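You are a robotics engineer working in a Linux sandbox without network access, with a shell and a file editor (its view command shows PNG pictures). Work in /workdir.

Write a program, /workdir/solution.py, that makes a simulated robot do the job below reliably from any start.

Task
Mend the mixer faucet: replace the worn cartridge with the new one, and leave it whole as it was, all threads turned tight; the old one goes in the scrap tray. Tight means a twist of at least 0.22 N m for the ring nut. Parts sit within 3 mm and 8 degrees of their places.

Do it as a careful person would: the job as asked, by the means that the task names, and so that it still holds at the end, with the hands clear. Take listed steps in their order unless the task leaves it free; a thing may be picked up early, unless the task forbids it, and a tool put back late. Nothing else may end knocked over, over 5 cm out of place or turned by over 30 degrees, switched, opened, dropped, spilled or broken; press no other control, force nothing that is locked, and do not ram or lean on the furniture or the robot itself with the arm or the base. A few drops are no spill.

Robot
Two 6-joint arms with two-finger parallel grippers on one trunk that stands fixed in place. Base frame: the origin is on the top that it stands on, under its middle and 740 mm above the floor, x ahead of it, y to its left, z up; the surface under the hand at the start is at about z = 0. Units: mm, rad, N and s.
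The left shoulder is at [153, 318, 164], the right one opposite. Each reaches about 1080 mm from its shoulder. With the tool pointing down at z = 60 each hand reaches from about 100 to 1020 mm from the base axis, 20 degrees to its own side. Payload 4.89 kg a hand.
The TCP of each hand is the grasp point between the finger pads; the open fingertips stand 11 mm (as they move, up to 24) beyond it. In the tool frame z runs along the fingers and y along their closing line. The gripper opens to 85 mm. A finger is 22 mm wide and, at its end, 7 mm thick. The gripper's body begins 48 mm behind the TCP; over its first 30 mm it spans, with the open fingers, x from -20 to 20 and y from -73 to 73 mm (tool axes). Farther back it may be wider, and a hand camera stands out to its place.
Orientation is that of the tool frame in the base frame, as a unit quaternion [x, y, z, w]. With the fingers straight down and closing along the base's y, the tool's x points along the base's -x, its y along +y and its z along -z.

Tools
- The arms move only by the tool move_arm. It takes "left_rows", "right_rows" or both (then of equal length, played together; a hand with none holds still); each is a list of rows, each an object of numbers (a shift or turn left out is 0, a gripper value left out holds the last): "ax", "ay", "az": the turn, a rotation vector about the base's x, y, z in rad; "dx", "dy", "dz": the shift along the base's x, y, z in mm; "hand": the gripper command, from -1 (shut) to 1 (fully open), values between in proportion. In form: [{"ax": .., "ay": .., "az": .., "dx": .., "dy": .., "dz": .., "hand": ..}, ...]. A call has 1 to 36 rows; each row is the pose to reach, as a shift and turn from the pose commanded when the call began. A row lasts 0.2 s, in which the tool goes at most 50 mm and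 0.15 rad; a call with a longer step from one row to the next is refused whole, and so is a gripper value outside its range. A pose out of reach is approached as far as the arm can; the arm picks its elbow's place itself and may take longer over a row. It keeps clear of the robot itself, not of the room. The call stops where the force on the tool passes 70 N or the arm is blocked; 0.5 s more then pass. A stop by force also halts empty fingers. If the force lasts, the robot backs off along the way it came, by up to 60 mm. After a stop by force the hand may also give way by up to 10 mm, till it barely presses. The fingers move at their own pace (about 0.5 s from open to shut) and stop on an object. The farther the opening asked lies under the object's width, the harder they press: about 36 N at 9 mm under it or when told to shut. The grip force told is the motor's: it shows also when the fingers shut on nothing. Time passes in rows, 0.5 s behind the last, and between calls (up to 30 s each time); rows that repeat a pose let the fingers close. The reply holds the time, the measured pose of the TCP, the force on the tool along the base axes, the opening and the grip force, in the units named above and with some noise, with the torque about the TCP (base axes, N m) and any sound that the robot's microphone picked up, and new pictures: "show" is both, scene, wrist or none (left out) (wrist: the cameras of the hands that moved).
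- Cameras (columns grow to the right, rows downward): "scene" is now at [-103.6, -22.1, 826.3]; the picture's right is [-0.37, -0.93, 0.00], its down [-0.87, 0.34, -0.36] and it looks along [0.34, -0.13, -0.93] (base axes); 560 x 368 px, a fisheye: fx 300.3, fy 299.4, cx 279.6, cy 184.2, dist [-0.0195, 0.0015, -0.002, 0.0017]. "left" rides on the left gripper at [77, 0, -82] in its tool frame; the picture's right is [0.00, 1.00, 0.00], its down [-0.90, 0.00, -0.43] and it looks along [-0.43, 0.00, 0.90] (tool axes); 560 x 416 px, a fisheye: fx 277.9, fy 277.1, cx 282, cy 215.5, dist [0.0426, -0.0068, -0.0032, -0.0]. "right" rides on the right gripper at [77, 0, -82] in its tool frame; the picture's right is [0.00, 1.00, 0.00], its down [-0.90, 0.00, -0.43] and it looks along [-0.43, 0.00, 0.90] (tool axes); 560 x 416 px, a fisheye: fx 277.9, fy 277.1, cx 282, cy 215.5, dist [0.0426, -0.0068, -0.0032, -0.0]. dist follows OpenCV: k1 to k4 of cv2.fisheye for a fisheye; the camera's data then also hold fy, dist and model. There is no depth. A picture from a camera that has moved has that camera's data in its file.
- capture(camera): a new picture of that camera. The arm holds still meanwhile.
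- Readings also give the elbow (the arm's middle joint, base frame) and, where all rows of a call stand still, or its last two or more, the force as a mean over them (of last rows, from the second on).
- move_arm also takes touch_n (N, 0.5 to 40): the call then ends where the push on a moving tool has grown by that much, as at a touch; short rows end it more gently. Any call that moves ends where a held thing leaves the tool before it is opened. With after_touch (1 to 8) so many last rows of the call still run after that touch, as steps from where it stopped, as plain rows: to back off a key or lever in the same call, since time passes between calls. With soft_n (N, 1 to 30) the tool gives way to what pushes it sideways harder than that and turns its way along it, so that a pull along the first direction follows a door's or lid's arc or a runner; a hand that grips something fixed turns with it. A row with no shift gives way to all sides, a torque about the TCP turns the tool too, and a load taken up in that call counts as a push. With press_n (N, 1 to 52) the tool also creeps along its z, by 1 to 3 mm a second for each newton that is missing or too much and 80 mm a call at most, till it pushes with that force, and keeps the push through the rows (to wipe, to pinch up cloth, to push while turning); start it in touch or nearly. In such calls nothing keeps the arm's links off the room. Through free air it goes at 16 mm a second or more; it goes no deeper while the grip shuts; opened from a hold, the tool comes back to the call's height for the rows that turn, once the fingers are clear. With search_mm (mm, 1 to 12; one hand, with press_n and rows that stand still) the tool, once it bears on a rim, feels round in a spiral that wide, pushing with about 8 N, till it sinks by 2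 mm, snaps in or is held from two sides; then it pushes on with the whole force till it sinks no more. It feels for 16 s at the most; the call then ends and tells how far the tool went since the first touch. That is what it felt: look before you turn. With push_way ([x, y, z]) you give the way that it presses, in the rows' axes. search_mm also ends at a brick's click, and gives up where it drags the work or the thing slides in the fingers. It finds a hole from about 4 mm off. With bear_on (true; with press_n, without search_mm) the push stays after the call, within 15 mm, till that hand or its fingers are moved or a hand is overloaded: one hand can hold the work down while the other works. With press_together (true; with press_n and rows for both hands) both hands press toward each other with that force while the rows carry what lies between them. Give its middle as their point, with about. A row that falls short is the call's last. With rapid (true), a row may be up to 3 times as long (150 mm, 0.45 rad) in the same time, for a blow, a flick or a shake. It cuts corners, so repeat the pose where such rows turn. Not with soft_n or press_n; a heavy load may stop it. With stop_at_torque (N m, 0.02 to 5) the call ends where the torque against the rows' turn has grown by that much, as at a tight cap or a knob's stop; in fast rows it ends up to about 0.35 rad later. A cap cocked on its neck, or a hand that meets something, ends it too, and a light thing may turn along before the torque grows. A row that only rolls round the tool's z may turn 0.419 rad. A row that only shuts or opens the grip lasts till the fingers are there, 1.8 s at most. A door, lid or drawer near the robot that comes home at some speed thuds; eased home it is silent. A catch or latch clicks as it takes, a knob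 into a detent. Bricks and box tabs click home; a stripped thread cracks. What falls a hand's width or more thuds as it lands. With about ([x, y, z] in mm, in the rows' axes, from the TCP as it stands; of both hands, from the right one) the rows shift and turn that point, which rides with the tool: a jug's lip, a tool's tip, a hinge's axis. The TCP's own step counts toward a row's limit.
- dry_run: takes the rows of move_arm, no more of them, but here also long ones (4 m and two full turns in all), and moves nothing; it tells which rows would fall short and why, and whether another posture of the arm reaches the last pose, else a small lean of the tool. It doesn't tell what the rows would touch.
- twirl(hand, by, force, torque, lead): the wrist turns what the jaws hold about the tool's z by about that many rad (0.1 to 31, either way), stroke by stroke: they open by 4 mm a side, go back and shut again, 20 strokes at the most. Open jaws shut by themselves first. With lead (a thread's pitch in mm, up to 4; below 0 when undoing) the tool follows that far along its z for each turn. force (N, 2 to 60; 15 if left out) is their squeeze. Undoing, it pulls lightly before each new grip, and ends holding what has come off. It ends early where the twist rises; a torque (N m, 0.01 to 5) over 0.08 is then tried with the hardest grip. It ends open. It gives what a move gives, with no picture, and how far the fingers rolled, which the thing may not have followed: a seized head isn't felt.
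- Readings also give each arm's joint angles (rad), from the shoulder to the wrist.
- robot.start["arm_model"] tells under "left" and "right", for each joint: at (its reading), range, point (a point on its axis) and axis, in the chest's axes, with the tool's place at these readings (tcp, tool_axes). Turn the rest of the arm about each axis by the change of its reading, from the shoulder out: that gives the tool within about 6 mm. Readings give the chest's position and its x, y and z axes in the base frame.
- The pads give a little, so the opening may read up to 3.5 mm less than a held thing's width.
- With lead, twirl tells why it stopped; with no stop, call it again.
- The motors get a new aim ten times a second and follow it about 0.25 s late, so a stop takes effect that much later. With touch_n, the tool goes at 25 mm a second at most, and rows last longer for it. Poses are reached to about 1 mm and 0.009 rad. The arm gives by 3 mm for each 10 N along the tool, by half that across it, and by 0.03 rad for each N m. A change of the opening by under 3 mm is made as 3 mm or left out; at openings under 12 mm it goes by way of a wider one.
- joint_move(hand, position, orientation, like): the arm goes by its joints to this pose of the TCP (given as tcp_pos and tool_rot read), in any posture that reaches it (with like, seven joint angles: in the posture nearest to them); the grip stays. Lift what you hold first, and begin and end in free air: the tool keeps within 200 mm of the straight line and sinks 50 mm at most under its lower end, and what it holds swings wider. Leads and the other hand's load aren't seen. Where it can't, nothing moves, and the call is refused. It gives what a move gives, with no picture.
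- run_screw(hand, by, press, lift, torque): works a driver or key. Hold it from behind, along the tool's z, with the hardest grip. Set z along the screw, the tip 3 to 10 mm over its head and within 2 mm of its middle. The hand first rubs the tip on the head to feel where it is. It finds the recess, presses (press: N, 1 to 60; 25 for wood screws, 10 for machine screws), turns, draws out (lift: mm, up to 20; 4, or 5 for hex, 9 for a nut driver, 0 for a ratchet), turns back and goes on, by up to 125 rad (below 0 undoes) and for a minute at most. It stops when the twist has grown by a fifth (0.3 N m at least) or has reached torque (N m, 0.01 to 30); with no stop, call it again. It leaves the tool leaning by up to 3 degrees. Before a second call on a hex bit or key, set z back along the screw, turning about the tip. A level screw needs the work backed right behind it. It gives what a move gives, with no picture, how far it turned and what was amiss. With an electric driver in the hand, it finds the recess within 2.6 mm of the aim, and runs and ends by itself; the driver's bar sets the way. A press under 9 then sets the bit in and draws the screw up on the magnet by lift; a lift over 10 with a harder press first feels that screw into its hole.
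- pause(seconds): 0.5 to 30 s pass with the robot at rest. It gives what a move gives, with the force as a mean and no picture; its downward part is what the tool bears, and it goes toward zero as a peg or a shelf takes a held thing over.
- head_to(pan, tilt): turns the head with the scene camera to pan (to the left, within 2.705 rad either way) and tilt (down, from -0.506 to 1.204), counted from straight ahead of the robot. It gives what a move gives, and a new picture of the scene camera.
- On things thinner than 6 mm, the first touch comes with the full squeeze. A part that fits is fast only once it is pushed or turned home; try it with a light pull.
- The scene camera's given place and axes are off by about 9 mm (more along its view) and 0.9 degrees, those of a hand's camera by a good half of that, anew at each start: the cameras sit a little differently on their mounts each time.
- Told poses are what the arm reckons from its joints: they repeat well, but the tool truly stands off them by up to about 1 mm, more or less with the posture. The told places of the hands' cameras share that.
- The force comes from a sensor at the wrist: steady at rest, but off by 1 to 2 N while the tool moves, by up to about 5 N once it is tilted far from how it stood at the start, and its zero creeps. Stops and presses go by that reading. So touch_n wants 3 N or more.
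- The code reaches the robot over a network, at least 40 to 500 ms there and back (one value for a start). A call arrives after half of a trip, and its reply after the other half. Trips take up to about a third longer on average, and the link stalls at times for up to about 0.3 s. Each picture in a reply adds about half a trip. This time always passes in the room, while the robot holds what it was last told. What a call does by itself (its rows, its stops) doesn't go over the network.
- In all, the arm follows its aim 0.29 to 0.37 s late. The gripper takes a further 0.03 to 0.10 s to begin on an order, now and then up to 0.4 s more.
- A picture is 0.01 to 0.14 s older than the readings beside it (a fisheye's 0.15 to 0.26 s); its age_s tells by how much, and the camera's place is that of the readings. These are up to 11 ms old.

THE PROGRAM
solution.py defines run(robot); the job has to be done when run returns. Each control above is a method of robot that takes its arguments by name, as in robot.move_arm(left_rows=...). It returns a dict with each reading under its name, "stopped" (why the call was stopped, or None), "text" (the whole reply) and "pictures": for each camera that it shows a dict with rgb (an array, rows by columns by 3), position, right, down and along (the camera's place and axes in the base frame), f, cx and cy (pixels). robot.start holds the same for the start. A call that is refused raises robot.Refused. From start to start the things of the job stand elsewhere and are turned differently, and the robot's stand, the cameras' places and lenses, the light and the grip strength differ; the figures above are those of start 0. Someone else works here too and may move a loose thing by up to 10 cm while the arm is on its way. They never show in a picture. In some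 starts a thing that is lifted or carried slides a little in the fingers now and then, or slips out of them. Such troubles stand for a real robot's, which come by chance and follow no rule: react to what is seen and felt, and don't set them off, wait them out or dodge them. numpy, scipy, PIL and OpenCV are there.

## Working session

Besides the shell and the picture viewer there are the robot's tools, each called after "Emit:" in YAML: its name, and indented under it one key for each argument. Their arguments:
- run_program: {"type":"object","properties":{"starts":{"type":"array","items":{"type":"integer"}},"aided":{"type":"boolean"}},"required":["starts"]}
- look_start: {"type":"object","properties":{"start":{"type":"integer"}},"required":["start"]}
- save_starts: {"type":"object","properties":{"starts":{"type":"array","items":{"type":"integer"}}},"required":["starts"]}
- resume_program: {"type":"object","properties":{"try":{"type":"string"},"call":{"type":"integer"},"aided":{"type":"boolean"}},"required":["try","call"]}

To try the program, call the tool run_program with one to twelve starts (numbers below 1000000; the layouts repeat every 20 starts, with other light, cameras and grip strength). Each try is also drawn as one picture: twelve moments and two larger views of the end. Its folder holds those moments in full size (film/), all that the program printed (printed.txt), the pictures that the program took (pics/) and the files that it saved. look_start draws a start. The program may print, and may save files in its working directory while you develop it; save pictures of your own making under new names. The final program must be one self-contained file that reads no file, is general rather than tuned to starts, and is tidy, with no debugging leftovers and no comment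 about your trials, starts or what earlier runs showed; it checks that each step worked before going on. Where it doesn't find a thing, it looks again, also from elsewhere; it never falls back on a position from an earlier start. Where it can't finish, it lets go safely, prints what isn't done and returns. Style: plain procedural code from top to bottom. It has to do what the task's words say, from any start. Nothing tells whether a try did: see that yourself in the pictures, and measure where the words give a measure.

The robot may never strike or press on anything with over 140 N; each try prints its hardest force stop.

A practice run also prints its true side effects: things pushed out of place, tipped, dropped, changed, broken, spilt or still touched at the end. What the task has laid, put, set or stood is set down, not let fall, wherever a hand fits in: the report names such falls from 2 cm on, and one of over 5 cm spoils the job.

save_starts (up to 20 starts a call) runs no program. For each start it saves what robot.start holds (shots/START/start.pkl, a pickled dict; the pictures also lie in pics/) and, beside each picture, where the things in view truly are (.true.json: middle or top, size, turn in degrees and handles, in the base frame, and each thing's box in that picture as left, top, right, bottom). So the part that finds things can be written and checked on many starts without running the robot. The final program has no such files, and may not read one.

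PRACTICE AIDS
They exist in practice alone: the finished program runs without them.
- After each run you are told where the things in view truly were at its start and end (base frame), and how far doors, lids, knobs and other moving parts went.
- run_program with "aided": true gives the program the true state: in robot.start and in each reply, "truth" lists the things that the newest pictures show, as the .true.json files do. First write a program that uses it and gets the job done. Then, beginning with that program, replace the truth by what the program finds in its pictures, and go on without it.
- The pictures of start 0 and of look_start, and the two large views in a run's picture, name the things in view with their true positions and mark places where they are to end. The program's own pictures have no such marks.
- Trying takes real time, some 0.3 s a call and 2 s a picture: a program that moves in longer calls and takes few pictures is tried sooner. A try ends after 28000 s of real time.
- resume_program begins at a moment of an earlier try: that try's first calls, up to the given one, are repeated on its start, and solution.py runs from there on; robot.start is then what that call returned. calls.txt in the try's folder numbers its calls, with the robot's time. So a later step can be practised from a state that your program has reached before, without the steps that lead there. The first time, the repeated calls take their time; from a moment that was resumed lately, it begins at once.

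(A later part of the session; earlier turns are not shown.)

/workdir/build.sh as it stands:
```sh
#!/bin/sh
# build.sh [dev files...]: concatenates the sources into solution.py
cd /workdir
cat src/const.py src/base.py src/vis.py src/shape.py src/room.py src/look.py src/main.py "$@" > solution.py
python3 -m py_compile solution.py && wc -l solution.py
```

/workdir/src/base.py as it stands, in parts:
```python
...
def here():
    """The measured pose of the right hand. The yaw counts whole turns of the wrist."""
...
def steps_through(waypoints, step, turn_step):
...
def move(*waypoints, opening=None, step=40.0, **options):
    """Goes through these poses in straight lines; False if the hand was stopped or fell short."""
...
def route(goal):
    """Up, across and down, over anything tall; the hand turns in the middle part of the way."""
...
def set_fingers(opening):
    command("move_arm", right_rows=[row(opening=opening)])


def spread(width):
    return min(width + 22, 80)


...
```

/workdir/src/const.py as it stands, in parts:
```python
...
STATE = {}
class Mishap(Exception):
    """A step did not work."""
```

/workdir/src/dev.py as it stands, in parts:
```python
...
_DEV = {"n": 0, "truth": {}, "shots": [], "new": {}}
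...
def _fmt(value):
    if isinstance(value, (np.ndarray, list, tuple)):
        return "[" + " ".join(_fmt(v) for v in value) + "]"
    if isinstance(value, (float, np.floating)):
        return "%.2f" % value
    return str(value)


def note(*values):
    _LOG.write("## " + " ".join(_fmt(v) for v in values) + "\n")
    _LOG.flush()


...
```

```bash
cd /workdir && sed -i 's/if isinstance(value, (np.ndarray, list, tuple)):/if isinstance(value, np.ndarray) and value.ndim == 0:\n        return "%.2f" % value\n    if isinstance(value, (np.ndarray, list, tuple)):/' src/dev.py; for s in 1 2 4 6; do echo "=== $s"; grep -B5 -A14 MISHAP runs/018_start$s/log.txt | grep -v reachable | cut -c1-290; done
```

```text
=== 1
25 take_off>take_hold>squeeze>set_fingers t=58.9 [370.8, 129.7, 169.4] y-0.1 t0.0 F[0.2, -0.5, 1.3] Tz0.00 op45.6 
26 take_off>move t=61.9 [370.8, 130.4, 194.1] y-0.1 t-0.0 F[-0.3, -0.5, -2.1] Tz-0.03 op45.6 
27 take_off>move t=63.6 [370.0, 129.9, 235.3] y-0.1 t0.1 F[-0.2, 0.1, -1.6] Tz-0.02 op45.6 
29 put_away>set_down>travel>move t=67.5 [260.4, -130.0, 114.3] y-0.1 t0.0 F[-0.1, -0.1, 0.3] Tz0.01 op35.3 ['stopped in row 13 (right hand): the held thing left the tool; the commanded pose is now the measured one']
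## MISHAP the hand was stopped on its way, or lost what it held
30 free_hand>let_go>set_fingers t=68.8 [260.3, -130.0, 114.2] y-0.1 t-0.1 F[0.1, -0.5, 0.1] Tz0.01 op57.1 
31 free_hand>rise>move t=70.6 [260.6, -130.1, 234.5] y-0.1 t0.1 F[0.1, 0.0, -0.4] Tz-0.01 op57.1 
32 take_off>feel_top>travel>move t=73.7 [370.4, 130.2, 225.0] y-0.1 t-0.2 F[-0.2, -0.5, 0.3] Tz0.01 op0.0 
33 take_off>feel_top>descend>move t=76.4 [370.4, 130.2, 187.0] y-0.1 t-0.0 F[0.4, -0.3, 0.2] Tz0.01 op0.0 
## top lever -7.17
34 take_off>feel_top>rise>move t=78.0 [370.5, 130.3, 234.8] y-0.1 t-0.2 F[-0.4, -0.7, -0.8] Tz-0.02 op0.0 
35 take_off>free_hand>let_go>set_fingers t=79.3 [370.4, 130.2, 234.6] y-0.1 t-0.1 F[0.2, -0.3, -0.6] Tz-0.03 op22.1 
37 lookout_views>look_from>travel>move t=83.2 [439.9, -200.2, 419.8] y-0.1 t-0.1 F[-0.1, 0.0, -0.3] Tz0.00 op85.2 
38 locate>lookout_views>look_from>look TRUTH newcart [95.0, -2.0, 36.0] -102.0/0; faucleve [558.0, -85.0, 13.0] -142.0/0; ringnut [370.0, 130.0, 121.0] -90.0/0; faucdome [370.0, 130.0, 124.0] -90.0/0; worncart [370.0, 130.0, 126.0] -90.0/0; scratray [416.0, -74.0, 11.0] -78.0/0
## candidate lever 0.91 [581.33 -115.93 0.00 -0.92 upright]
40 locate>inspect>travel>move t=87.5 [581.8, -116.2, 200.5] y-0.1 t-0.1 F[0.5, -0.6, 0.2] Tz0.00 op85.2 
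41 locate>inspect>sight>look TRUTH newcart [95.0, -2.0, 36.0] -102.0/0; faucleve [558.0, -85.0, 13.0] -142.0/0; faucdome [370.0, 130.0, 124.0] -90.0/0; scratray [416.0, -74.0, 11.0] -78.0/0
=== 2
111 put_on>fetch>pick_up>move t=218.8 [85.2, -14.4, 111.9] y179.7 t-0.2 F[0.4, -1.1, 0.4] Tz0.02 op32.5 
112 fetch>pick_up>descend>move t=221.2 [85.1, -14.2, 79.0] y179.7 t-0.1 F[0.6, -0.8, 0.0] Tz0.00 op32.5 
113 fetch>pick_up>squeeze>set_fingers t=222.4 [85.1, -14.2, 79.1] y179.7 t-0.1 F[0.6, -0.7, 0.4] Tz0.00 op11.9 
114 put_on>fetch>pick_up>move t=224.0 [109.8, -18.7, 120.5] y179.7 t-0.2 F[0.8, -1.0, -1.1] Tz0.00 op11.9 
115 put_on>lower_on>travel>move t=226.2 [173.9, 21.5, 234.8] y161.0 t-0.1 F[0.8, -1.2, 0.2] Tz-0.02 op0.0 ['heard: thud', 'stopped in row 8 (right hand): the held thing left the tool; the commanded pose is now the measured one']
## MISHAP the hand was stopped on its way, or lost what it held
116 free_hand>let_go>set_fingers t=227.4 [173.7, 21.6, 234.6] y161.0 t-0.1 F[1.1, -0.8, 0.3] Tz-0.01 op22.0 
117 take_off>feel_top>travel>move t=229.6 [270.5, 80.2, 225.8] y180.0 t0.2 F[0.7, -0.6, 0.4] Tz0.01 op0.0 
118 take_off>feel_top>descend>move t=232.7 [270.5, 80.4, 177.5] y180.0 t0.2 F[0.5, -0.9, 0.4] Tz0.02 op0.0 
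## top new cartridge -8.67
119 take_off>feel_top>rise>move t=234.1 [270.3, 79.8, 235.4] y180.0 t0.2 F[1.0, -0.6, -0.6] Tz-0.02 op0.0 
120 take_off>free_hand>let_go>set_fingers t=235.2 [270.4, 80.0, 235.3] y180.0 t0.1 F[0.7, -1.3, -0.5] Tz-0.01 op22.0 
122 lookout_views>look_from>travel>move t=243.2 [439.8, -199.8, 419.4] y-0.1 t-0.1 F[0.7, -0.7, -0.2] Tz0.00 op85.0 
123 locate>lookout_views>look_from>look TRUTH newcart [165.0, -1.0, 36.0] 168.0/0; faucleve [484.0, -141.0, 13.0] -89.0/0; ringnut [550.0, -249.0, 8.0] -68.0/0; faucdome [430.0, -260.0, 19.0] -90.0/0; worncart [299.0, -119.0, 40.0] -120.0/0; scratray [300.0, -120.0, 11.0] -90.0/0
125 lookout_views>look_from>travel>move t=245.8 [240.3, -170.5, 420.7] y-0.1 t-0.1 F[1.2, -0.5, 0.2] Tz0.01 op85.0 
126 locate>lookout_views>look_from>look TRUTH newcart [165.0, -1.0, 36.0] 168.0/0; faucleve [484.0, -141.0, 13.0] -89.0/0; ringnut [550.0, -249.0, 8.0] -68.0/0; faucdome [430.0, -260.0, 19.0] -90.0/0; worncart [299.0, -119.0, 40.0] -120.0/0; scratray [300.0, -120.0, 11.0] -90.0/0
## candidate new cartridge 0.73 [164.50 -0.50 0.00 -2.39 upright]
=== 4
83 take_off>unscrew>nudge t=163.2 [369.4, 129.7, 144.0] y198.3 t0.1 F[-0.1, -0.3, -1.3] Tz-0.02 op47.6 
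84 take_off>move t=166.1 [369.3, 129.8, 168.9] y198.3 t0.1 F[-0.2, -0.2, -1.9] Tz-0.03 op47.1 
85 take_off>move t=168.1 [369.3, 129.9, 234.9] y198.3 t0.1 F[-0.2, -0.8, -1.7] Tz-0.01 op47.1 
87 put_away>set_down>travel>move t=172.5 [540.1, -120.6, 193.8] y138.1 t-0.3 F[-0.7, 0.0, 0.4] Tz0.01 op37.5 ['heard: thud', 'stopped in row 17 (right hand): the held thing left the tool; the commanded pose is now the measured one']
## MISHAP the hand was stopped on its way, or lost what it held
88 free_hand>let_go>set_fingers t=173.8 [540.2, -120.4, 193.5] y138.1 t-0.2 F[-0.5, -0.5, 0.7] Tz0.01 op59.6 
89 free_hand>rise>move t=175.3 [540.1, -120.4, 234.9] y138.1 t-0.2 F[-0.4, -0.2, -0.8] Tz-0.02 op59.6 
90 take_off>feel_top>travel>move t=179.0 [369.3, 129.8, 225.1] y180.0 t-0.1 F[0.3, -0.8, -0.3] Tz0.02 op31.5 
91 take_off>feel_top>descend>move t=183.4 [369.6, 129.7, 148.4] y180.0 t-0.1 F[-0.4, -0.5, 0.1] Tz0.01 op32.0 ["stopped in row 18 (right hand): the force on the tool changed by as much as was asked; the commanded pose now lies on the row's line, as far along as the tool got"]
92 take_off>feel_top>push>move t=184.9 [369.6, 129.7, 148.3] y180.0 t-0.1 F[-1.2, -1.1, 3.7] Tz0.00 op32.0 
## top ring nut -4.20
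93 take_off>feel_top>ease>nudge t=186.2 [369.6, 129.7, 148.3] y180.0 t-0.1 F[-1.0, -1.0, 1.9] Tz0.01 op32.0 
94 take_off>feel_top>rise>move t=187.9 [369.8, 130.0, 234.7] y180.0 t-0.1 F[-0.3, -0.5, -1.4] Tz-0.03 op31.5 
95 take_off>take_hold>travel>move t=189.3 [369.0, 128.8, 214.2] y180.0 t-0.1 F[-1.6, -0.5, -0.4] Tz-0.02 op69.7 
96 take_off>take_hold>descend>move t=193.6 [369.6, 129.6, 137.1] y180.0 t-0.1 F[-1.1, 0.0, -0.6] Tz0.00 op69.7 
97 take_off>take_hold>squeeze>set_fingers t=195.0 [369.7, 129.9, 137.5] y180.0 t-0.1 F[-1.7, 0.6, 3.2] Tz-0.10 op40.7 
98 take_hold>squeeze>ease>nudge t=196.3 [369.6, 129.9, 137.5] y180.0 t-0.0 F[1.4, -0.5, -0.3] Tz0.09 op40.7 
99 take_off>free_hand>let_go>set_fingers t=197.6 [368.7, 129.7, 137.3] y180.0 t-0.0 F[-0.9, -0.7, -0.4] Tz0.00 op62.8 
100 take_off>free_hand>rise>move t=199.3 [368.8, 129.5, 235.1] y180.0 t0.1 F[-0.6, -0.7, -1.2] Tz0.00 op62.8 
=== 6
85 take_off>unscrew>nudge t=160.9 [370.2, 80.2, 144.4] y194.1 t0.1 F[-0.5, 0.9, -0.3] Tz-0.01 op47.6 
86 take_off>move t=163.7 [369.9, 79.9, 169.1] y194.1 t0.1 F[0.0, 0.4, -0.6] Tz-0.02 op47.6 
87 take_off>move t=165.4 [369.7, 79.9, 235.6] y194.1 t0.1 F[0.3, 0.4, -1.2] Tz-0.02 op47.6 
89 put_away>set_down>travel>move t=169.9 [640.5, -139.8, 155.6] y134.4 t-0.2 F[-0.2, -0.5, 0.5] Tz0.00 op37.6 ['heard: thud', 'stopped in row 18 (right hand): the held thing left the tool; the commanded pose is now the measured one']
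## MISHAP the hand was stopped on its way, or lost what it held
90 free_hand>let_go>set_fingers t=171.1 [640.5, -139.7, 155.7] y134.4 t-0.2 F[-0.3, -0.3, 0.7] Tz0.01 op59.7 
91 free_hand>rise>move t=172.5 [640.2, -139.7, 234.9] y134.4 t-0.2 F[-0.9, 0.2, 0.9] Tz-0.01 op59.7 
92 take_off>feel_top>travel>move t=176.2 [369.7, 79.8, 224.8] y180.0 t0.1 F[-0.8, 0.0, 0.5] Tz0.01 op31.6 
93 take_off>feel_top>descend>move t=180.6 [369.8, 80.1, 148.6] y180.0 t0.1 F[0.0, -0.6, 1.6] Tz0.02 op32.0 ["stopped in row 18 (right hand): the force on the tool changed by as much as was asked; the commanded pose now lies on the row's line, as far along as the tool got"]
94 take_off>feel_top>push>move t=181.8 [369.8, 80.1, 148.6] y180.0 t0.1 F[-0.3, -1.3, 3.5] Tz0.01 op32.0 
## top ring nut -3.90
95 take_off>feel_top>ease>nudge t=183.0 [369.8, 80.1, 148.6] y180.0 t0.1 F[0.2, -0.3, 1.3] Tz0.02 op31.6 
96 take_off>feel_top>rise>move t=184.6 [369.5, 80.1, 234.7] y180.0 t0.1 F[0.2, 0.0, 0.4] Tz-0.01 op31.6 
97 take_off>take_hold>travel>move t=185.8 [369.8, 79.1, 215.2] y180.0 t-0.0 F[-0.6, 0.2, 0.1] Tz0.01 op69.5 
98 take_off>take_hold>descend>move t=189.9 [370.0, 79.5, 135.5] y180.0 t-0.0 F[-0.4, 0.1, 0.4] Tz0.01 op69.5 
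99 take_off>take_hold>squeeze>set_fingers t=191.7 [370.0, 79.9, 135.9] y180.0 t0.0 F[0.3, 2.0, 0.8] Tz-0.01 op40.8 
100 take_off>free_hand>let_go>set_fingers t=192.9 [370.0, 79.9, 135.9] y180.0 t0.0 F[-0.3, 0.0, 0.2] Tz0.00 op62.7 
101 take_off>free_hand>rise>move t=194.5 [369.9, 80.2, 235.0] y180.0 t-0.0 F[-0.4, 0.2, 0.8] Tz-0.01 op62.7 
```

```bash
cd /workdir && for s in 4 6; do echo "=== $s"; grep -A40 MISHAP runs/018_start$s/log.txt | grep "TRUTH\|##" | head -5| cut -c1-290; done;  for s in 17 19; do echo "=== $s"; grep -B7 -A8 MISHAP runs/018_start$s/log.txt | grep -v reachable | cut -c1-270; done
```

```text
=== 4
## MISHAP the hand was stopped on its way, or lost what it held
## top ring nut -4.20
103 locate>lookout_views>look_from>look TRUTH newcart [194.0, 24.0, 36.0] -19.0/0; faucleve [223.0, -120.0, 13.0] -90.0/0; ringnut [559.0, -75.0, 8.0] -24.0/0; faucdome [551.0, 0.0, 19.0] -90.0/0; worncart [370.0, 130.0, 126.0] -90.0/0; scratray [400.0, -70.0, 11.0] -90.0/0
## candidate ring nut 0.77 [557.50 -75.50 0.00 0.00 upright]
106 locate>inspect>sight>look TRUTH newcart [194.0, 24.0, 36.0] -19.0/0; faucleve [223.0, -120.0, 13.0] -90.0/0; ringnut [559.0, -75.0, 8.0] -24.0/0; faucdome [551.0, 0.0, 19.0] -90.0/0; worncart [370.0, 130.0, 126.0] -90.0/0; scratray [400.0, -70.0, 11.0] -90.0/0
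=== 6
## MISHAP the hand was stopped on its way, or lost what it held
## top ring nut -3.90
104 locate>lookout_views>look_from>look TRUTH newcart [130.0, -90.0, 36.0] 171.0/0; faucleve [564.0, -31.0, 13.0] -90.0/0; ringnut [651.0, -172.0, 8.0] -33.0/180; faucdome [521.0, -150.0, 19.0] -90.0/0; worncart [370.0, 80.0, 126.0] -90.0/0; scratray [370.0, -124.0, 11.0] -102.0/0
## candidate ring nut 0.80 [649.50 -173.50 0.00 0.00 inverted]
107 locate>inspect>sight>look TRUTH newcart [130.0, -90.0, 36.0] 171.0/0; faucleve [564.0, -31.0, 13.0] -90.0/0; ringnut [651.0, -172.0, 8.0] -33.0/180; faucdome [521.0, -150.0, 19.0] -90.0/0; scratray [370.0, -124.0, 11.0] -102.0/0
=== 17
80 take_off>unscrew>regrip_nut>set_fingers t=142.5 [220.7, 180.2, 141.5] y212.3 t-0.0 F[0.0, 0.0, -0.4] Tz0.00 op61.5 
81 take_off>unscrew>regrip_nut>roll t=146.1 [220.9, 180.2, 141.7] y-85.8 t-0.0 F[0.0, 0.1, 0.0] Tz-0.02 op61.5 
82 take_off>unscrew>regrip_nut>move t=147.0 [220.9, 180.2, 141.7] y-85.5 t-0.0 F[0.2, -0.1, -0.1] Tz-0.01 op61.5 
83 unscrew>regrip_nut>squeeze>set_fingers t=148.4 [220.6, 180.2, 142.0] y-85.5 t-0.1 F[-1.3, 0.2, 0.8] Tz-0.01 op47.6 
84 take_off>unscrew>roll t=153.4 [220.7, 180.2, 142.6] y212.5 t-0.1 F[0.3, -0.1, 0.4] Tz-0.02 op47.6 
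85 take_off>unscrew>nudge t=154.5 [220.7, 180.2, 145.8] y212.3 t-0.1 F[0.4, 0.0, -0.9] Tz-0.02 op47.6 
86 take_off>move t=156.2 [220.7, 180.0, 162.5] y212.3 t0.0 F[0.2, 0.4, -0.7] Tz-0.02 op37.7 ['stopped in row 7 (right hand): the held thing left the tool; the commanded pose is now the measured one']
## MISHAP the ring nut slipped out of the fingers
87 free_hand>let_go>set_fingers t=157.4 [220.7, 180.0, 162.5] y212.3 t-0.1 F[0.5, 0.3, -0.8] Tz-0.02 op59.5 
88 free_hand>rise>move t=158.8 [220.6, 180.2, 235.2] y212.3 t0.0 F[-0.2, 0.4, 0.3] Tz-0.03 op59.5 
89 take_off>feel_top>travel>move t=160.9 [220.9, 180.0, 224.6] y179.8 t-0.1 F[-0.2, -0.1, 0.1] Tz0.00 op31.6 
90 take_off>feel_top>descend>move t=164.9 [220.9, 180.6, 157.7] y179.8 t-0.0 F[0.6, 0.4, 0.8] Tz0.00 op31.6 ["stopped in row 16 (right hand): the force on the tool changed by as much as was asked; the commanded pose now lies on the row's line, as far along as the tool g
91 take_off>feel_top>push>move t=166.3 [221.0, 180.7, 157.7] y179.9 t-0.3 F[-0.1, -0.2, 4.9] Tz0.01 op31.6 
## top ring nut 5.20
92 take_off>feel_top>ease>nudge t=167.4 [221.0, 180.7, 157.8] y179.9 t-0.3 F[0.6, 0.2, 1.1] Tz0.01 op31.6 
93 take_off>feel_top>rise>move t=168.8 [220.8, 180.4, 235.1] y179.9 t-0.0 F[0.1, 0.0, 0.1] Tz-0.03 op31.6 
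--
149 fetch>pick_up>descend>move t=278.7 [461.2, 28.6, 23.3] y149.7 t-0.1 F[0.6, 0.3, -0.4] Tz0.00 op69.7 
150 fetch>pick_up>squeeze>set_fingers t=279.9 [461.2, 28.6, 23.5] y149.7 t-0.1 F[-0.4, 0.1, 1.3] Tz0.00 op47.3 
152 fetch>pick_up>centre_in_fingers>set_fingers t=281.3 [461.6, 29.2, 23.3] y149.7 t-0.1 F[0.1, 0.6, 0.0] Tz-0.01 op69.7 
153 fetch>pick_up>centre_in_fingers>move t=284.8 [461.3, 28.7, 23.0] y60.1 t0.2 F[0.2, 1.0, -0.7] Tz-0.01 op69.7 
154 pick_up>centre_in_fingers>squeeze>set_fingers t=286.0 [461.2, 28.7, 23.0] y60.1 t0.2 F[-0.2, 0.8, 0.2] Tz-0.01 op47.3 
155 put_on>fetch>pick_up>move t=287.4 [460.5, 27.8, 120.3] y60.1 t0.2 F[0.3, 0.2, -1.0] Tz-0.01 op37.7 ['stopped in row 5 (right hand): the held thing left the tool; the commanded pose is now the measured one']
## MISHAP the ring nut slipped out of the fingers
156 free_hand>let_go>set_fingers t=288.6 [460.4, 27.7, 120.3] y60.1 t0.2 F[0.2, -0.1, -0.8] Tz-0.01 op59.5 
157 free_hand>rise>move t=290.2 [460.4, 27.6, 234.9] y60.1 t0.2 F[0.4, 0.6, -0.2] Tz-0.01 op59.5 
158 take_off>feel_top>travel>move t=294.3 [220.6, 180.8, 225.3] y-0.2 t-0.1 F[0.1, -0.4, -0.2] Tz0.00 op31.6 
159 take_off>feel_top>descend>move t=298.6 [221.0, 180.8, 148.9] y-0.2 t-0.1 F[0.5, 0.4, 1.3] Tz-0.01 op31.6 ["stopped in row 18 (right hand): the force on the tool changed by as much as was asked; the commanded pose now lies on the row's line, as far along as the tool 
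160 take_off>feel_top>push>move t=299.8 [221.0, 180.8, 148.8] y-0.2 t-0.1 F[0.4, 0.6, 2.8] Tz0.00 op31.6 
161 take_off>feel_top>push>move t=300.9 [221.0, 180.8, 148.7] y-0.2 t-0.1 F[0.1, 0.4, 4.9] Tz-0.01 op32.0 
## top ring nut -3.80
162 take_off>feel_top>ease>nudge t=302.1 [221.0, 180.8, 148.8] y-0.2 t-0.1 F[0.2, 0.4, 3.1] Tz-0.01 op31.6 
=== 19
198 pick_up>approach>travel>move t=400.0 [450.6, -110.7, 120.2] y135.0 t0.1 F[0.3, 0.0, 0.8] Tz0.00 op75.5 
199 pick_up>approach>sight>look TRUTH newcart [270.0, 80.0, 126.0] -90.0/0; faucleve [473.0, 9.0, 13.0] -90.0/0; faucdome [450.0, -110.0, 19.0] -90.0/0; scratray [300.0, -120.0, 11.0] -90.0/0
## sight dome [[0.78 448.50 -109.00 0.00 0.00 upright]]
200 put_on>fetch>pick_up>move t=401.7 [449.2, -108.6, 111.9] y135.0 t0.1 F[0.5, 0.4, 1.3] Tz0.02 op75.5 
201 fetch>pick_up>descend>move t=406.4 [449.4, -108.8, 22.5] y135.0 t-0.3 F[0.4, -0.2, 1.1] Tz0.01 op75.5 
202 fetch>pick_up>squeeze>set_fingers t=407.7 [449.4, -108.8, 22.4] y135.0 t-0.3 F[0.2, 0.3, 1.0] Tz0.01 op43.5 
## MISHAP the fingers missed the dome
203 free_hand>let_go>set_fingers t=409.0 [449.4, -108.8, 22.4] y135.0 t-0.3 F[0.4, 0.4, 1.0] Tz0.02 op65.6 
204 free_hand>rise>move t=411.3 [448.8, -108.9, 235.2] y135.0 t-0.3 F[0.7, 0.3, -0.2] Tz-0.01 op65.6 
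206 pick_up>approach>travel>move t=413.4 [448.6, -108.8, 119.8] y135.0 t0.1 F[0.5, 0.3, 0.8] Tz0.01 op75.5 
207 pick_up>approach>sight>look TRUTH newcart [270.0, 80.0, 126.0] -90.0/0; faucleve [473.0, 9.0, 13.0] -90.0/0; faucdome [396.0, -65.0, 19.0] -96.0/0; worncart [300.0, -119.0, 40.0] -121.0/0; scratray [300.0, -120.0, 11.0] -90.0/0
## sight dome []
209 locate>inspect>travel>move t=415.8 [448.4, -109.1, 200.6] y135.0 t0.3 F[0.3, 0.2, 0.7] Tz0.01 op85.1 
```

```bash
cd /workdir && grep -B4 -A60 MISHAP runs/018_start10/log.txt | grep -v reachable | cut -c1-270
```

```text
26 take_off>move t=46.4 [320.2, 179.9, 194.5] y0.2 t-0.1 F[-0.1, 0.0, -1.9] Tz-0.05 op45.6 
27 take_off>move t=47.9 [319.9, 179.5, 235.0] y0.2 t-0.1 F[0.2, 0.1, -2.5] Tz-0.02 op45.6 
29 put_away>set_down>travel>move t=50.6 [470.8, 0.0, 124.1] y-0.3 t0.3 F[0.2, 0.2, -0.1] Tz-0.02 op35.2 ['stopped in row 10 (right hand): the held thing left the tool; the commanded pose is now the measured one']
## MISHAP the hand was stopped on its way, or lost what it held
30 free_hand>let_go>set_fingers t=51.8 [470.9, 0.1, 123.9] y-0.3 t0.2 F[0.1, -0.2, 0.0] Tz-0.02 op57.2 
31 free_hand>rise>move t=53.3 [470.7, 0.3, 235.4] y-0.2 t0.5 F[0.3, 0.4, -0.5] Tz-0.04 op57.2 
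32 take_off>feel_top>travel>move t=55.7 [319.8, 179.5, 224.6] y0.1 t-0.1 F[0.7, -0.3, 0.4] Tz-0.01 op0.0 
33 take_off>feel_top>descend>move t=58.3 [319.8, 179.3, 186.2] y0.1 t-0.1 F[0.3, 0.4, 0.7] Tz-0.01 op0.0 
## top lever -7.97
34 take_off>feel_top>rise>move t=59.8 [319.8, 179.0, 234.9] y0.1 t-0.1 F[-0.2, 0.1, -0.5] Tz-0.07 op0.0 
35 take_off>free_hand>let_go>set_fingers t=60.9 [319.8, 179.0, 234.8] y0.1 t-0.1 F[0.3, 0.2, -0.4] Tz-0.06 op22.0 
37 lookout_views>look_from>travel>move t=64.4 [440.2, -200.1, 420.2] y-0.3 t0.0 F[-0.1, 0.3, -0.4] Tz-0.02 op85.2 
38 locate>lookout_views>look_from>look TRUTH newcart [254.0, -77.0, 36.0] 133.0/0; faucleve [489.0, -90.0, 13.0] 99.0/180; ringnut [320.0, 180.0, 121.0] -90.0/0; faucdome [320.0, 180.0, 124.0] -90.0/0; worncart [320.0, 180.0, 126.0] -90.0/0
## candidate lever 0.89 [526.50 -85.00 0.00 0.17 inverted]
40 locate>inspect>travel>move t=68.2 [526.2, -84.8, 199.8] y0.1 t0.0 F[-0.4, -0.1, 0.6] Tz-0.01 op85.2 
41 locate>inspect>sight>look TRUTH newcart [254.0, -77.0, 36.0] 133.0/0; faucleve [489.0, -90.0, 13.0] 99.0/180; faucdome [320.0, 180.0, 124.0] -90.0/0; scratray [228.0, 28.0, 11.0] -179.0/0
## sight lever [[0.92 526.50 -84.50 0.00 0.16 inverted]]
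## DONE take off the lever
42 take_off>take_hold>travel>move t=71.9 [320.2, 179.3, 215.5] y0.0 t-0.1 F[0.1, -0.2, 0.5] Tz-0.02 op76.4 
43 take_off>take_hold>descend>move t=76.4 [320.5, 179.3, 127.6] y0.0 t0.1 F[0.5, -0.2, 0.5] Tz-0.03 op76.0 
44 take_off>take_hold>squeeze>set_fingers t=77.5 [320.4, 180.2, 128.2] y0.1 t0.1 F[0.6, 2.3, 1.2] Tz-0.03 op53.6 
45 take_off>move t=80.3 [320.2, 179.8, 152.5] y0.0 t0.1 F[0.2, 0.2, -0.6] Tz-0.04 op53.6 ['heard: pop']
46 take_off>move t=82.2 [320.1, 179.4, 235.2] y0.0 t-0.0 F[0.6, -0.2, -0.8] Tz-0.03 op53.6 
48 put_away>set_down>travel>move t=85.6 [479.9, 79.8, 57.6] y0.1 t-0.1 F[0.2, -0.1, 0.1] Tz-0.02 op53.6 
49 set_down>touch_down>descend>move t=88.2 [480.7, 80.0, 23.1] y0.1 t-0.0 F[0.1, 0.0, 1.1] Tz-0.02 op53.6 ["stopped in row 10 (right hand): the force on the tool changed by as much as was asked; the commanded pose now lies on the row's line, as far along as the tool got
## touch down 0.23
50 put_away>leave>let_go>set_fingers t=89.3 [480.7, 80.0, 23.1] y0.1 t0.0 F[0.1, 0.0, 0.4] Tz-0.02 op76.0 
51 put_away>leave>rise>move t=90.9 [480.3, 79.6, 120.1] y0.1 t-0.0 F[0.0, -0.1, -0.9] Tz-0.04 op76.0 
52 put_away>leave>sight>look TRUTH newcart [254.0, -77.0, 36.0] 133.0/0; faucleve [489.0, -90.0, 13.0] 99.0/180; ringnut [320.0, 180.0, 121.0] -90.0/0; faucdome [480.0, 80.0, 19.0] -90.0/0; scratray [228.0, 28.0, 11.0] -179.0/0
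## sight dome [[0.88 481.50 79.00 0.00 0.00 upright]]
## DONE take off the dome
53 take_off>take_hold>travel>move t=94.1 [320.3, 179.8, 215.0] y0.1 t0.0 F[0.3, -0.1, 0.5] Tz-0.01 op70.0 
54 take_off>take_hold>descend>move t=98.2 [320.6, 179.9, 136.2] y0.1 t0.0 F[0.1, 0.2, 0.4] Tz-0.01 op70.0 
55 take_off>take_hold>squeeze>set_fingers t=99.4 [320.7, 180.0, 136.6] y0.1 t-0.0 F[0.7, 0.8, 0.6] Tz0.03 op47.6 
56 take_off>feel_axis>regrip_nut>set_fingers t=100.5 [320.6, 179.9, 136.2] y0.1 t-0.0 F[0.4, -0.1, 0.6] Tz-0.01 op62.0 
57 take_off>feel_axis>regrip_nut>roll t=101.5 [320.6, 179.9, 136.2] y-3.7 t-0.0 F[0.4, -0.1, 0.4] Tz-0.02 op62.0 
58 take_off>feel_axis>regrip_nut>move t=102.4 [320.3, 178.8, 136.0] y-3.7 t-0.0 F[0.4, 0.2, 0.2] Tz-0.02 op62.0 
59 feel_axis>regrip_nut>squeeze>set_fingers t=103.5 [320.3, 179.9, 136.7] y-3.7 t0.0 F[0.6, 2.9, 0.3] Tz-0.02 op47.6 
## axis [320.18 179.91 -0.00]
60 take_off>feel_axis>regrip_nut>set_fingers t=105.1 [320.3, 179.9, 136.7] y-3.7 t0.0 F[0.4, -0.3, -0.2] Tz-0.02 op62.0 
61 take_off>feel_axis>regrip_nut>roll t=106.7 [319.9, 179.1, 135.7] y-93.8 t0.0 F[0.1, 0.2, 0.1] Tz-0.02 op62.0 
62 take_off>feel_axis>regrip_nut>move t=107.8 [320.4, 180.1, 135.5] y-93.7 t0.0 F[0.2, -0.1, -0.2] Tz-0.01 op62.0 
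63 feel_axis>regrip_nut>squeeze>set_fingers t=108.9 [320.4, 180.1, 135.7] y-93.7 t0.0 F[0.1, 0.4, -0.1] Tz-0.03 op47.6 
## axis [320.39 179.89 -0.00]
64 take_off>unscrew>regrip_nut>set_fingers t=110.1 [320.4, 180.1, 135.6] y-93.7 t0.0 F[0.0, 0.1, -0.2] Tz-0.01 op62.0 
65 take_off>unscrew>regrip_nut>roll t=111.0 [320.4, 180.1, 135.6] y-93.7 t0.0 F[0.0, 0.1, -0.1] Tz-0.01 op62.0 
66 take_off>unscrew>regrip_nut>move t=112.0 [320.4, 180.1, 135.6] y-93.7 t0.0 F[0.2, -0.1, 0.0] Tz-0.01 op62.0 
67 unscrew>regrip_nut>squeeze>set_fingers t=113.1 [320.4, 180.1, 135.8] y-93.7 t0.0 F[0.1, 0.0, 1.3] Tz0.00 op47.6 
68 take_off>unscrew>roll t=118.1 [320.4, 180.1, 137.2] y204.1 t0.0 F[0.0, -0.4, 1.0] Tz-0.07 op47.6 
69 take_off>unscrew>nudge t=119.2 [320.4, 180.1, 137.2] y204.0 t-0.1 F[0.2, 0.4, -8.4] Tz-0.02 op47.6 
70 take_off>unscrew>nudge t=120.4 [320.4, 180.1, 137.2] y204.0 t0.0 F[0.1, 0.0, -0.7] Tz-0.05 op47.6 
71 take_off>unscrew>regrip_nut>set_fingers t=121.5 [320.4, 180.1, 137.2] y204.0 t0.0 F[0.4, -0.2, -0.2] Tz-0.03 op62.0 
72 take_off>unscrew>regrip_nut>roll t=124.9 [320.5, 179.9, 136.9] y-93.5 t-0.1 F[0.5, -0.3, 0.1] Tz-0.02 op62.0 
73 take_off>unscrew>regrip_nut>move t=125.8 [320.5, 179.9, 136.8] y-93.4 t0.1 F[0.4, -0.6, -0.1] Tz-0.03 op62.0 
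74 unscrew>regrip_nut>squeeze>set_fingers t=127.0 [320.4, 179.9, 137.0] y-93.4 t0.2 F[-0.9, -0.7, 1.2] Tz-0.01 op47.6 
75 take_off>unscrew>roll t=131.9 [320.1, 179.9, 138.5] y204.5 t-0.1 F[0.6, -0.2, 0.0] Tz-0.07 op47.6 
76 take_off>unscrew>nudge t=133.1 [320.1, 179.9, 138.6] y204.5 t-0.1 F[1.4, 0.9, -11.9] Tz0.00 op47.6 
77 take_off>unscrew>nudge t=134.2 [320.1, 179.9, 138.5] y204.5 t-0.1 F[0.1, -1.0, -1.3] Tz0.00 op47.6 
78 take_off>unscrew>regrip_nut>set_fingers t=135.4 [320.1, 179.9, 138.5] y204.5 t-0.1 F[0.5, 0.0, -0.4] Tz-0.03 op62.0 
79 take_off>unscrew>regrip_nut>roll t=138.9 [320.1, 179.8, 138.5] y-93.8 t0.1 F[0.3, 0.1, -0.2] Tz-0.03 op62.0 
80 take_off>unscrew>regrip_nut>move t=139.9 [320.1, 179.8, 138.5] y-93.7 t-0.1 F[0.5, 0.2, -0.4] Tz-0.04 op62.0 
```

```bash
cd /workdir && cat > src/x_drop.py <<'EOF'


# ---------------------------------------------------------------- practice only: let go of parts in mid-air to rehearse the recoveries
_travel, _DROPPED = travel, set()
_DROP_PARTS = {"lever", "dome", "ring nut", "worn cartridge", "new cartridge"}


def travel(goal, opening=None):
    import sys
    grip, caller = STATE["grip"], sys._getframe(1).f_code.co_name
    if "rng" not in _DEV:
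        _DEV["rng"] = np.random.default_rng(int(np.asarray(STATE["robot"].start["pictures"]["scene"]["rgb"], np.int64).sum()))
    rng = _DEV["rng"]
    if grip and caller in ("set_down", "lower_on") and grip.thing.name in _DROP_PARTS - _DROPPED and rng.random() < 0.6:
        _DROPPED.add(grip.thing.name)
        poses = steps_through(route(goal), 40.0, 0.125)
        poses = poses[:max(1, int(rng.uniform(0.15, 0.95) * len(poses)))]
        last = poses[-1].copy()
        last[2] = max(last[2], 150 if math.dist(last[:2], STATE["faucet"][:2]) > 150 else 235)
        last[4] += rng.uniform(-0.6, 0.6)
        move(*poses[:-1], last)
        note("DROP", grip.thing.name, here())
        set_fingers(spread(grip.width))
        set_fingers(grip.width - 10)
        raise Mishap("deliberate drop of the " + grip.thing.name)
    return _travel(goal, opening)
EOF
./build.sh src/dev.py src/x_drop.py
```

```text
1312 solution.py
```

Emit:
run_program:
  starts: [40,41,42,43,45,46,48,50]
  aided: true

```text
start 40: the program ran to its end; ended at 398 s after 217 calls; force stops 0; side effects: mx cartridge was dropped, not set down; mx nut was dropped, not set down; mx lever was dropped, not set down; picture: runs/019_start40/film.png
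truly, at the start (base frame, mm): new cartridge middle [98.0, 8.0, 36.0], turned -36.0 degrees; faucet lever middle [232.0, 180.0, 156.0], turned -90.0 degrees; faucet dome middle [270.0, 180.0, 124.0], turned -90.0 degrees; scrap top [300.0, -20.0, 4.0], turned -90.0 degrees; leaflet middle [556.0, 459.0, 133.0], turned -99.0 degrees; scrap tray middle [300.0, -20.0, 11.0], turned -90.0 degrees
truly, at the end (base frame, mm): new cartridge middle [129.0, 133.0, 17.0], turned -94.0 degrees; faucet lever middle [449.0, 103.0, 9.0], turned -79.0 degrees; ring nut middle [367.0, 94.0, 12.0], turned -24.0 degrees; faucet dome middle [627.0, 149.0, 19.0], turned -87.0 degrees; worn cartridge middle [314.0, -79.0, 25.0], turned 62.0 degrees; scrap top [297.0, -28.0, 4.0], turned -91.0 degrees
Trying again: deliberate drop of the lever
Trying again: deliberate drop of the dome
Trying again: deliberate drop of the ring nut
Trying again: the worn cartridge slipped out of the fingers
Trying again: deliberate drop of the worn cartridge
Trying again: deliberate drop of the new cartridge
Trying again: the fingers missed the new cartridge
Trying again: the fingers missed the new cartridge
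Trying again: the fingers missed the new cartridge
Stopped, as the fingers missed the new cartridge. Not done: fit the new cartridge, fit the ring nut, fit the dome, fit the lever, check the tray.

start 41: the program ran to its end; ended at 532 s after 275 calls; force stops 0; side effects: none; picture: runs/019_start41/film.png
truly, at the start (base frame, mm): new cartridge middle [95.0, -2.0, 36.0], turned -102.0 degrees; faucet lever middle [332.0, 130.0, 156.0], turned -90.0 degrees; faucet dome middle [370.0, 130.0, 124.0], turned -90.0 degrees; scrap top [400.0, -70.0, 4.0], turned -90.0 degrees; scrap tray middle [400.0, -70.0, 11.0], turned -90.0 degrees; leaflet middle [662.0, 187.0, 133.0], turned -97.0 degrees
truly, at the end (base frame, mm): new cartridge middle [370.0, 130.0, 126.0], turned -90.0 degrees; faucet lever middle [223.0, -130.0, 13.0], turned -90.0 degrees; ring nut middle [370.0, 130.0, 121.0], turned -36.0 degrees; faucet dome middle [278.0, -95.0, 28.0], turned 119.0 degrees; worn cartridge middle [402.0, -71.0, 40.0], turned -90.0 degrees; scrap top [400.0, -70.0, 4.0], turned -90.0 degrees; scrap tray middle [400.0, -70.0, 11.0], turned -90.0 degrees
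Trying again: deliberate drop of the ring nut
Trying again: deliberate drop of the dome
Trying again: the fingers missed the dome
Trying again: the dome does not keep its place
Trying again: the dome does not keep its place
Stopped, as the dome does not keep its place. Not done: fit the dome, fit the lever, check the tray.

start 42: the program ran to its end; ended at 442 s after 228 calls; force stops 0; side effects: mx worn was dropped, not set down; picture: runs/019_start42/film.png
truly, at the start (base frame, mm): new cartridge middle [84.0, -15.0, 36.0], turned 176.0 degrees; faucet lever middle [232.0, 80.0, 156.0], turned -90.0 degrees; faucet dome middle [270.0, 80.0, 124.0], turned -90.0 degrees; scrap top [300.0, -120.0, 4.0], turned -90.0 degrees; leaflet middle [487.0, 216.0, 133.0], turned -70.0 degrees
truly, at the end (base frame, mm): new cartridge middle [84.0, -15.0, 36.0], turned 176.0 degrees; faucet lever middle [484.0, -141.0, 13.0], turned -89.0 degrees; ring nut middle [286.0, -107.0, 12.0], turned -73.0 degrees; faucet dome middle [431.0, -260.0, 19.0], turned -90.0 degrees; worn cartridge middle [183.0, -122.0, 17.0], turned -93.0 degrees; scrap top [283.0, -117.0, 4.0], turned -81.0 degrees; scrap tray middle [283.0, -117.0, 11.0], turned -81.0 degrees
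Trying again: deliberate drop of the ring nut
Trying again: deliberate drop of the worn cartridge
Trying again: the worn cartridge does not keep its place
Trying again: the fingers missed the worn cartridge
Trying again: the hand has no room at the worn cartridge
Stopped, as the worn cartridge does not keep its place. Not done: scrap the worn cartridge, fit the new cartridge, fit the ring nut, fit the dome, fit the lever, check the tray.

start 43: the program ran to its end; ended at 467 s after 251 calls; force stops 0; side effects: mx worn was dropped, not set down; picture: runs/019_start43/film.png
truly, at the start (base frame, mm): new cartridge middle [107.0, -103.0, 36.0], turned 100.0 degrees; faucet lever middle [332.0, 80.0, 156.0], turned -90.0 degrees; faucet dome middle [370.0, 80.0, 124.0], turned -90.0 degrees; scrap top [226.0, 47.0, 4.0], turned -97.0 degrees; leaflet middle [656.0, 310.0, 133.0], turned -86.0 degrees
truly, at the end (base frame, mm): new cartridge middle [370.0, 80.0, 126.0], turned 90.0 degrees; faucet lever middle [381.0, -100.0, 13.0], turned -90.0 degrees; ring nut middle [449.0, 54.0, 19.0], turned 58.0 degrees; faucet dome middle [529.0, -30.0, 19.0], turned -90.0 degrees; worn cartridge middle [231.0, 37.0, 40.0], turned -154.0 degrees; scrap top [226.0, 47.0, 4.0], turned -97.0 degrees
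Trying again: deliberate drop of the worn cartridge
Trying again: deliberate drop of the new cartridge
Trying again: deliberate drop of the ring nut
Trying again: the fingers missed the ring nut
Trying again: the fingers missed the ring nut
Trying again: the fingers missed the ring nut
Stopped, as the fingers missed the ring nut. Not done: fit the ring nut, fit the dome, fit the lever, check the tray.

start 45: the program ran to its end; ended at 385 s after 233 calls; force stops 0; side effects: mx lever was dropped, not set down; mx worn was dropped, not set down; mx nut was dropped, not set down; picture: runs/019_start45/film.png
truly, at the start (base frame, mm): new cartridge middle [300.0, -124.0, 36.0], turned 176.0 degrees; faucet lever middle [332.0, 30.0, 156.0], turned -90.0 degrees; faucet dome middle [370.0, 30.0, 124.0], turned -90.0 degrees; scrap top [400.0, -170.0, 4.0], turned -90.0 degrees; leaflet middle [604.0, 165.0, 133.0], turned -79.0 degrees
truly, at the end (base frame, mm): new cartridge middle [370.0, 30.0, 126.0], turned 90.0 degrees; faucet lever middle [179.0, 83.0, 13.0], turned -92.0 degrees; ring nut middle [447.0, -212.0, 24.0], turned 109.0 degrees; faucet dome middle [551.0, -179.0, 19.0], turned -90.0 degrees; worn cartridge middle [391.0, -183.0, 21.0], turned -89.0 degrees; scrap top [390.0, -171.0, 4.0], turned -94.0 degrees; scrap tray middle [390.0, -171.0, 11.0], turned -94.0 degrees
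Trying again: deliberate drop of the lever
Trying again: deliberate drop of the ring nut
Trying again: deliberate drop of the worn cartridge
Trying again: the fingers missed the worn cartridge
Trying again: the fingers missed the ring nut
Trying again: the fingers missed the ring nut
Trying again: the fingers missed the ring nut
Trying again: the fingers missed the ring nut
Stopped, as the fingers missed the ring nut. Not done: fit the ring nut, fit the dome, fit the lever, check the tray.

start 46: the program ran to its end; ended at 607 s after 281 calls; force stops 0; side effects: mx worn was dropped, not set down; picture: runs/019_start46/film.png
truly, at the start (base frame, mm): new cartridge middle [130.0, -90.0, 36.0], turned 171.0 degrees; faucet lever middle [332.0, 80.0, 156.0], turned -90.0 degrees; faucet dome middle [370.0, 80.0, 124.0], turned -90.0 degrees; scrap top [370.0, -124.0, 4.0], turned -102.0 degrees; leaflet middle [581.0, 314.0, 133.0], turned -95.0 degrees; scrap tray middle [370.0, -124.0, 11.0], turned -102.0 degrees
truly, at the end (base frame, mm): 
Trying again: deliberate drop of the lever
Trying again: deliberate drop of the worn cartridge
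Trying again: deliberate drop of the dome
Trying again: the fingers missed the dome
Trying again: the fingers missed the dome
Trying again: the fingers missed the dome
Stopped, as the fingers missed the dome. Not done: fit the dome, fit the lever, check the tray.

start 48: the program ran to its end; ended at 84 s after 55 calls; force stops 0; side effects: none; picture: runs/019_start48/film.png
truly, at the start (base frame, mm): new cartridge middle [120.0, -95.0, 36.0], turned -176.0 degrees; faucet lever middle [232.0, 130.0, 156.0], turned -90.0 degrees; faucet dome middle [270.0, 130.0, 124.0], turned -90.0 degrees; scrap top [300.0, -70.0, 4.0], turned -90.0 degrees; leaflet middle [549.0, 424.0, 133.0], turned -99.0 degrees
truly, at the end (base frame, mm): new cartridge middle [120.0, -95.0, 36.0], turned -176.0 degrees; faucet lever middle [683.0, 144.0, 13.0], turned -137.0 degrees; faucet dome middle [270.0, 130.0, 124.0], turned -90.0 degrees; worn cartridge middle [270.0, 130.0, 126.0], turned -90.0 degrees; scrap top [300.0, -70.0, 4.0], turned -90.0 degrees; leaflet middle [549.0, 424.0, 133.0], turned -99.0 degrees
Trying again: deliberate drop of the lever
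Trying again: the hand was stopped on its way, or lost what it held
Trying again: the hand was stopped on its way, or lost what it held
Trying again: the hand was stopped on its way, or lost what it held
Trying again: the hand was stopped on its way, or lost what it held
Stopped, as the hand was stopped on its way, or lost what it held. Not done: take off the dome, take off the ring nut, scrap the worn cartridge, fit the new cartridge, fit the ring nut, fit the dome, fit the lever, check the tray.

start 50: the program ran to its end; ended at 357 s after 189 calls; force stops 0; side effects: none; picture: runs/019_start50/film.png
truly, at the start (base frame, mm): new cartridge middle [254.0, -77.0, 36.0], turned 133.0 degrees; faucet lever middle [282.0, 180.0, 156.0], turned -90.0 degrees; faucet dome middle [320.0, 180.0, 124.0], turned -90.0 degrees; scrap top [228.0, 28.0, 4.0], turned -179.0 degrees; leaflet middle [543.0, 437.0, 133.0], turned -71.0 degrees
truly, at the end (base frame, mm): 
Trying again: deliberate drop of the lever
Trying again: deliberate drop of the dome
Trying again: deliberate drop of the new cartridge
Trying again: the fingers missed the new cartridge
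Trying again: the fingers missed the new cartridge
Trying again: the fingers missed the new cartridge
Stopped, as the fingers missed the new cartridge. Not done: fit the new cartridge, fit the ring nut, fit the dome, fit the lever, check the tray.
```

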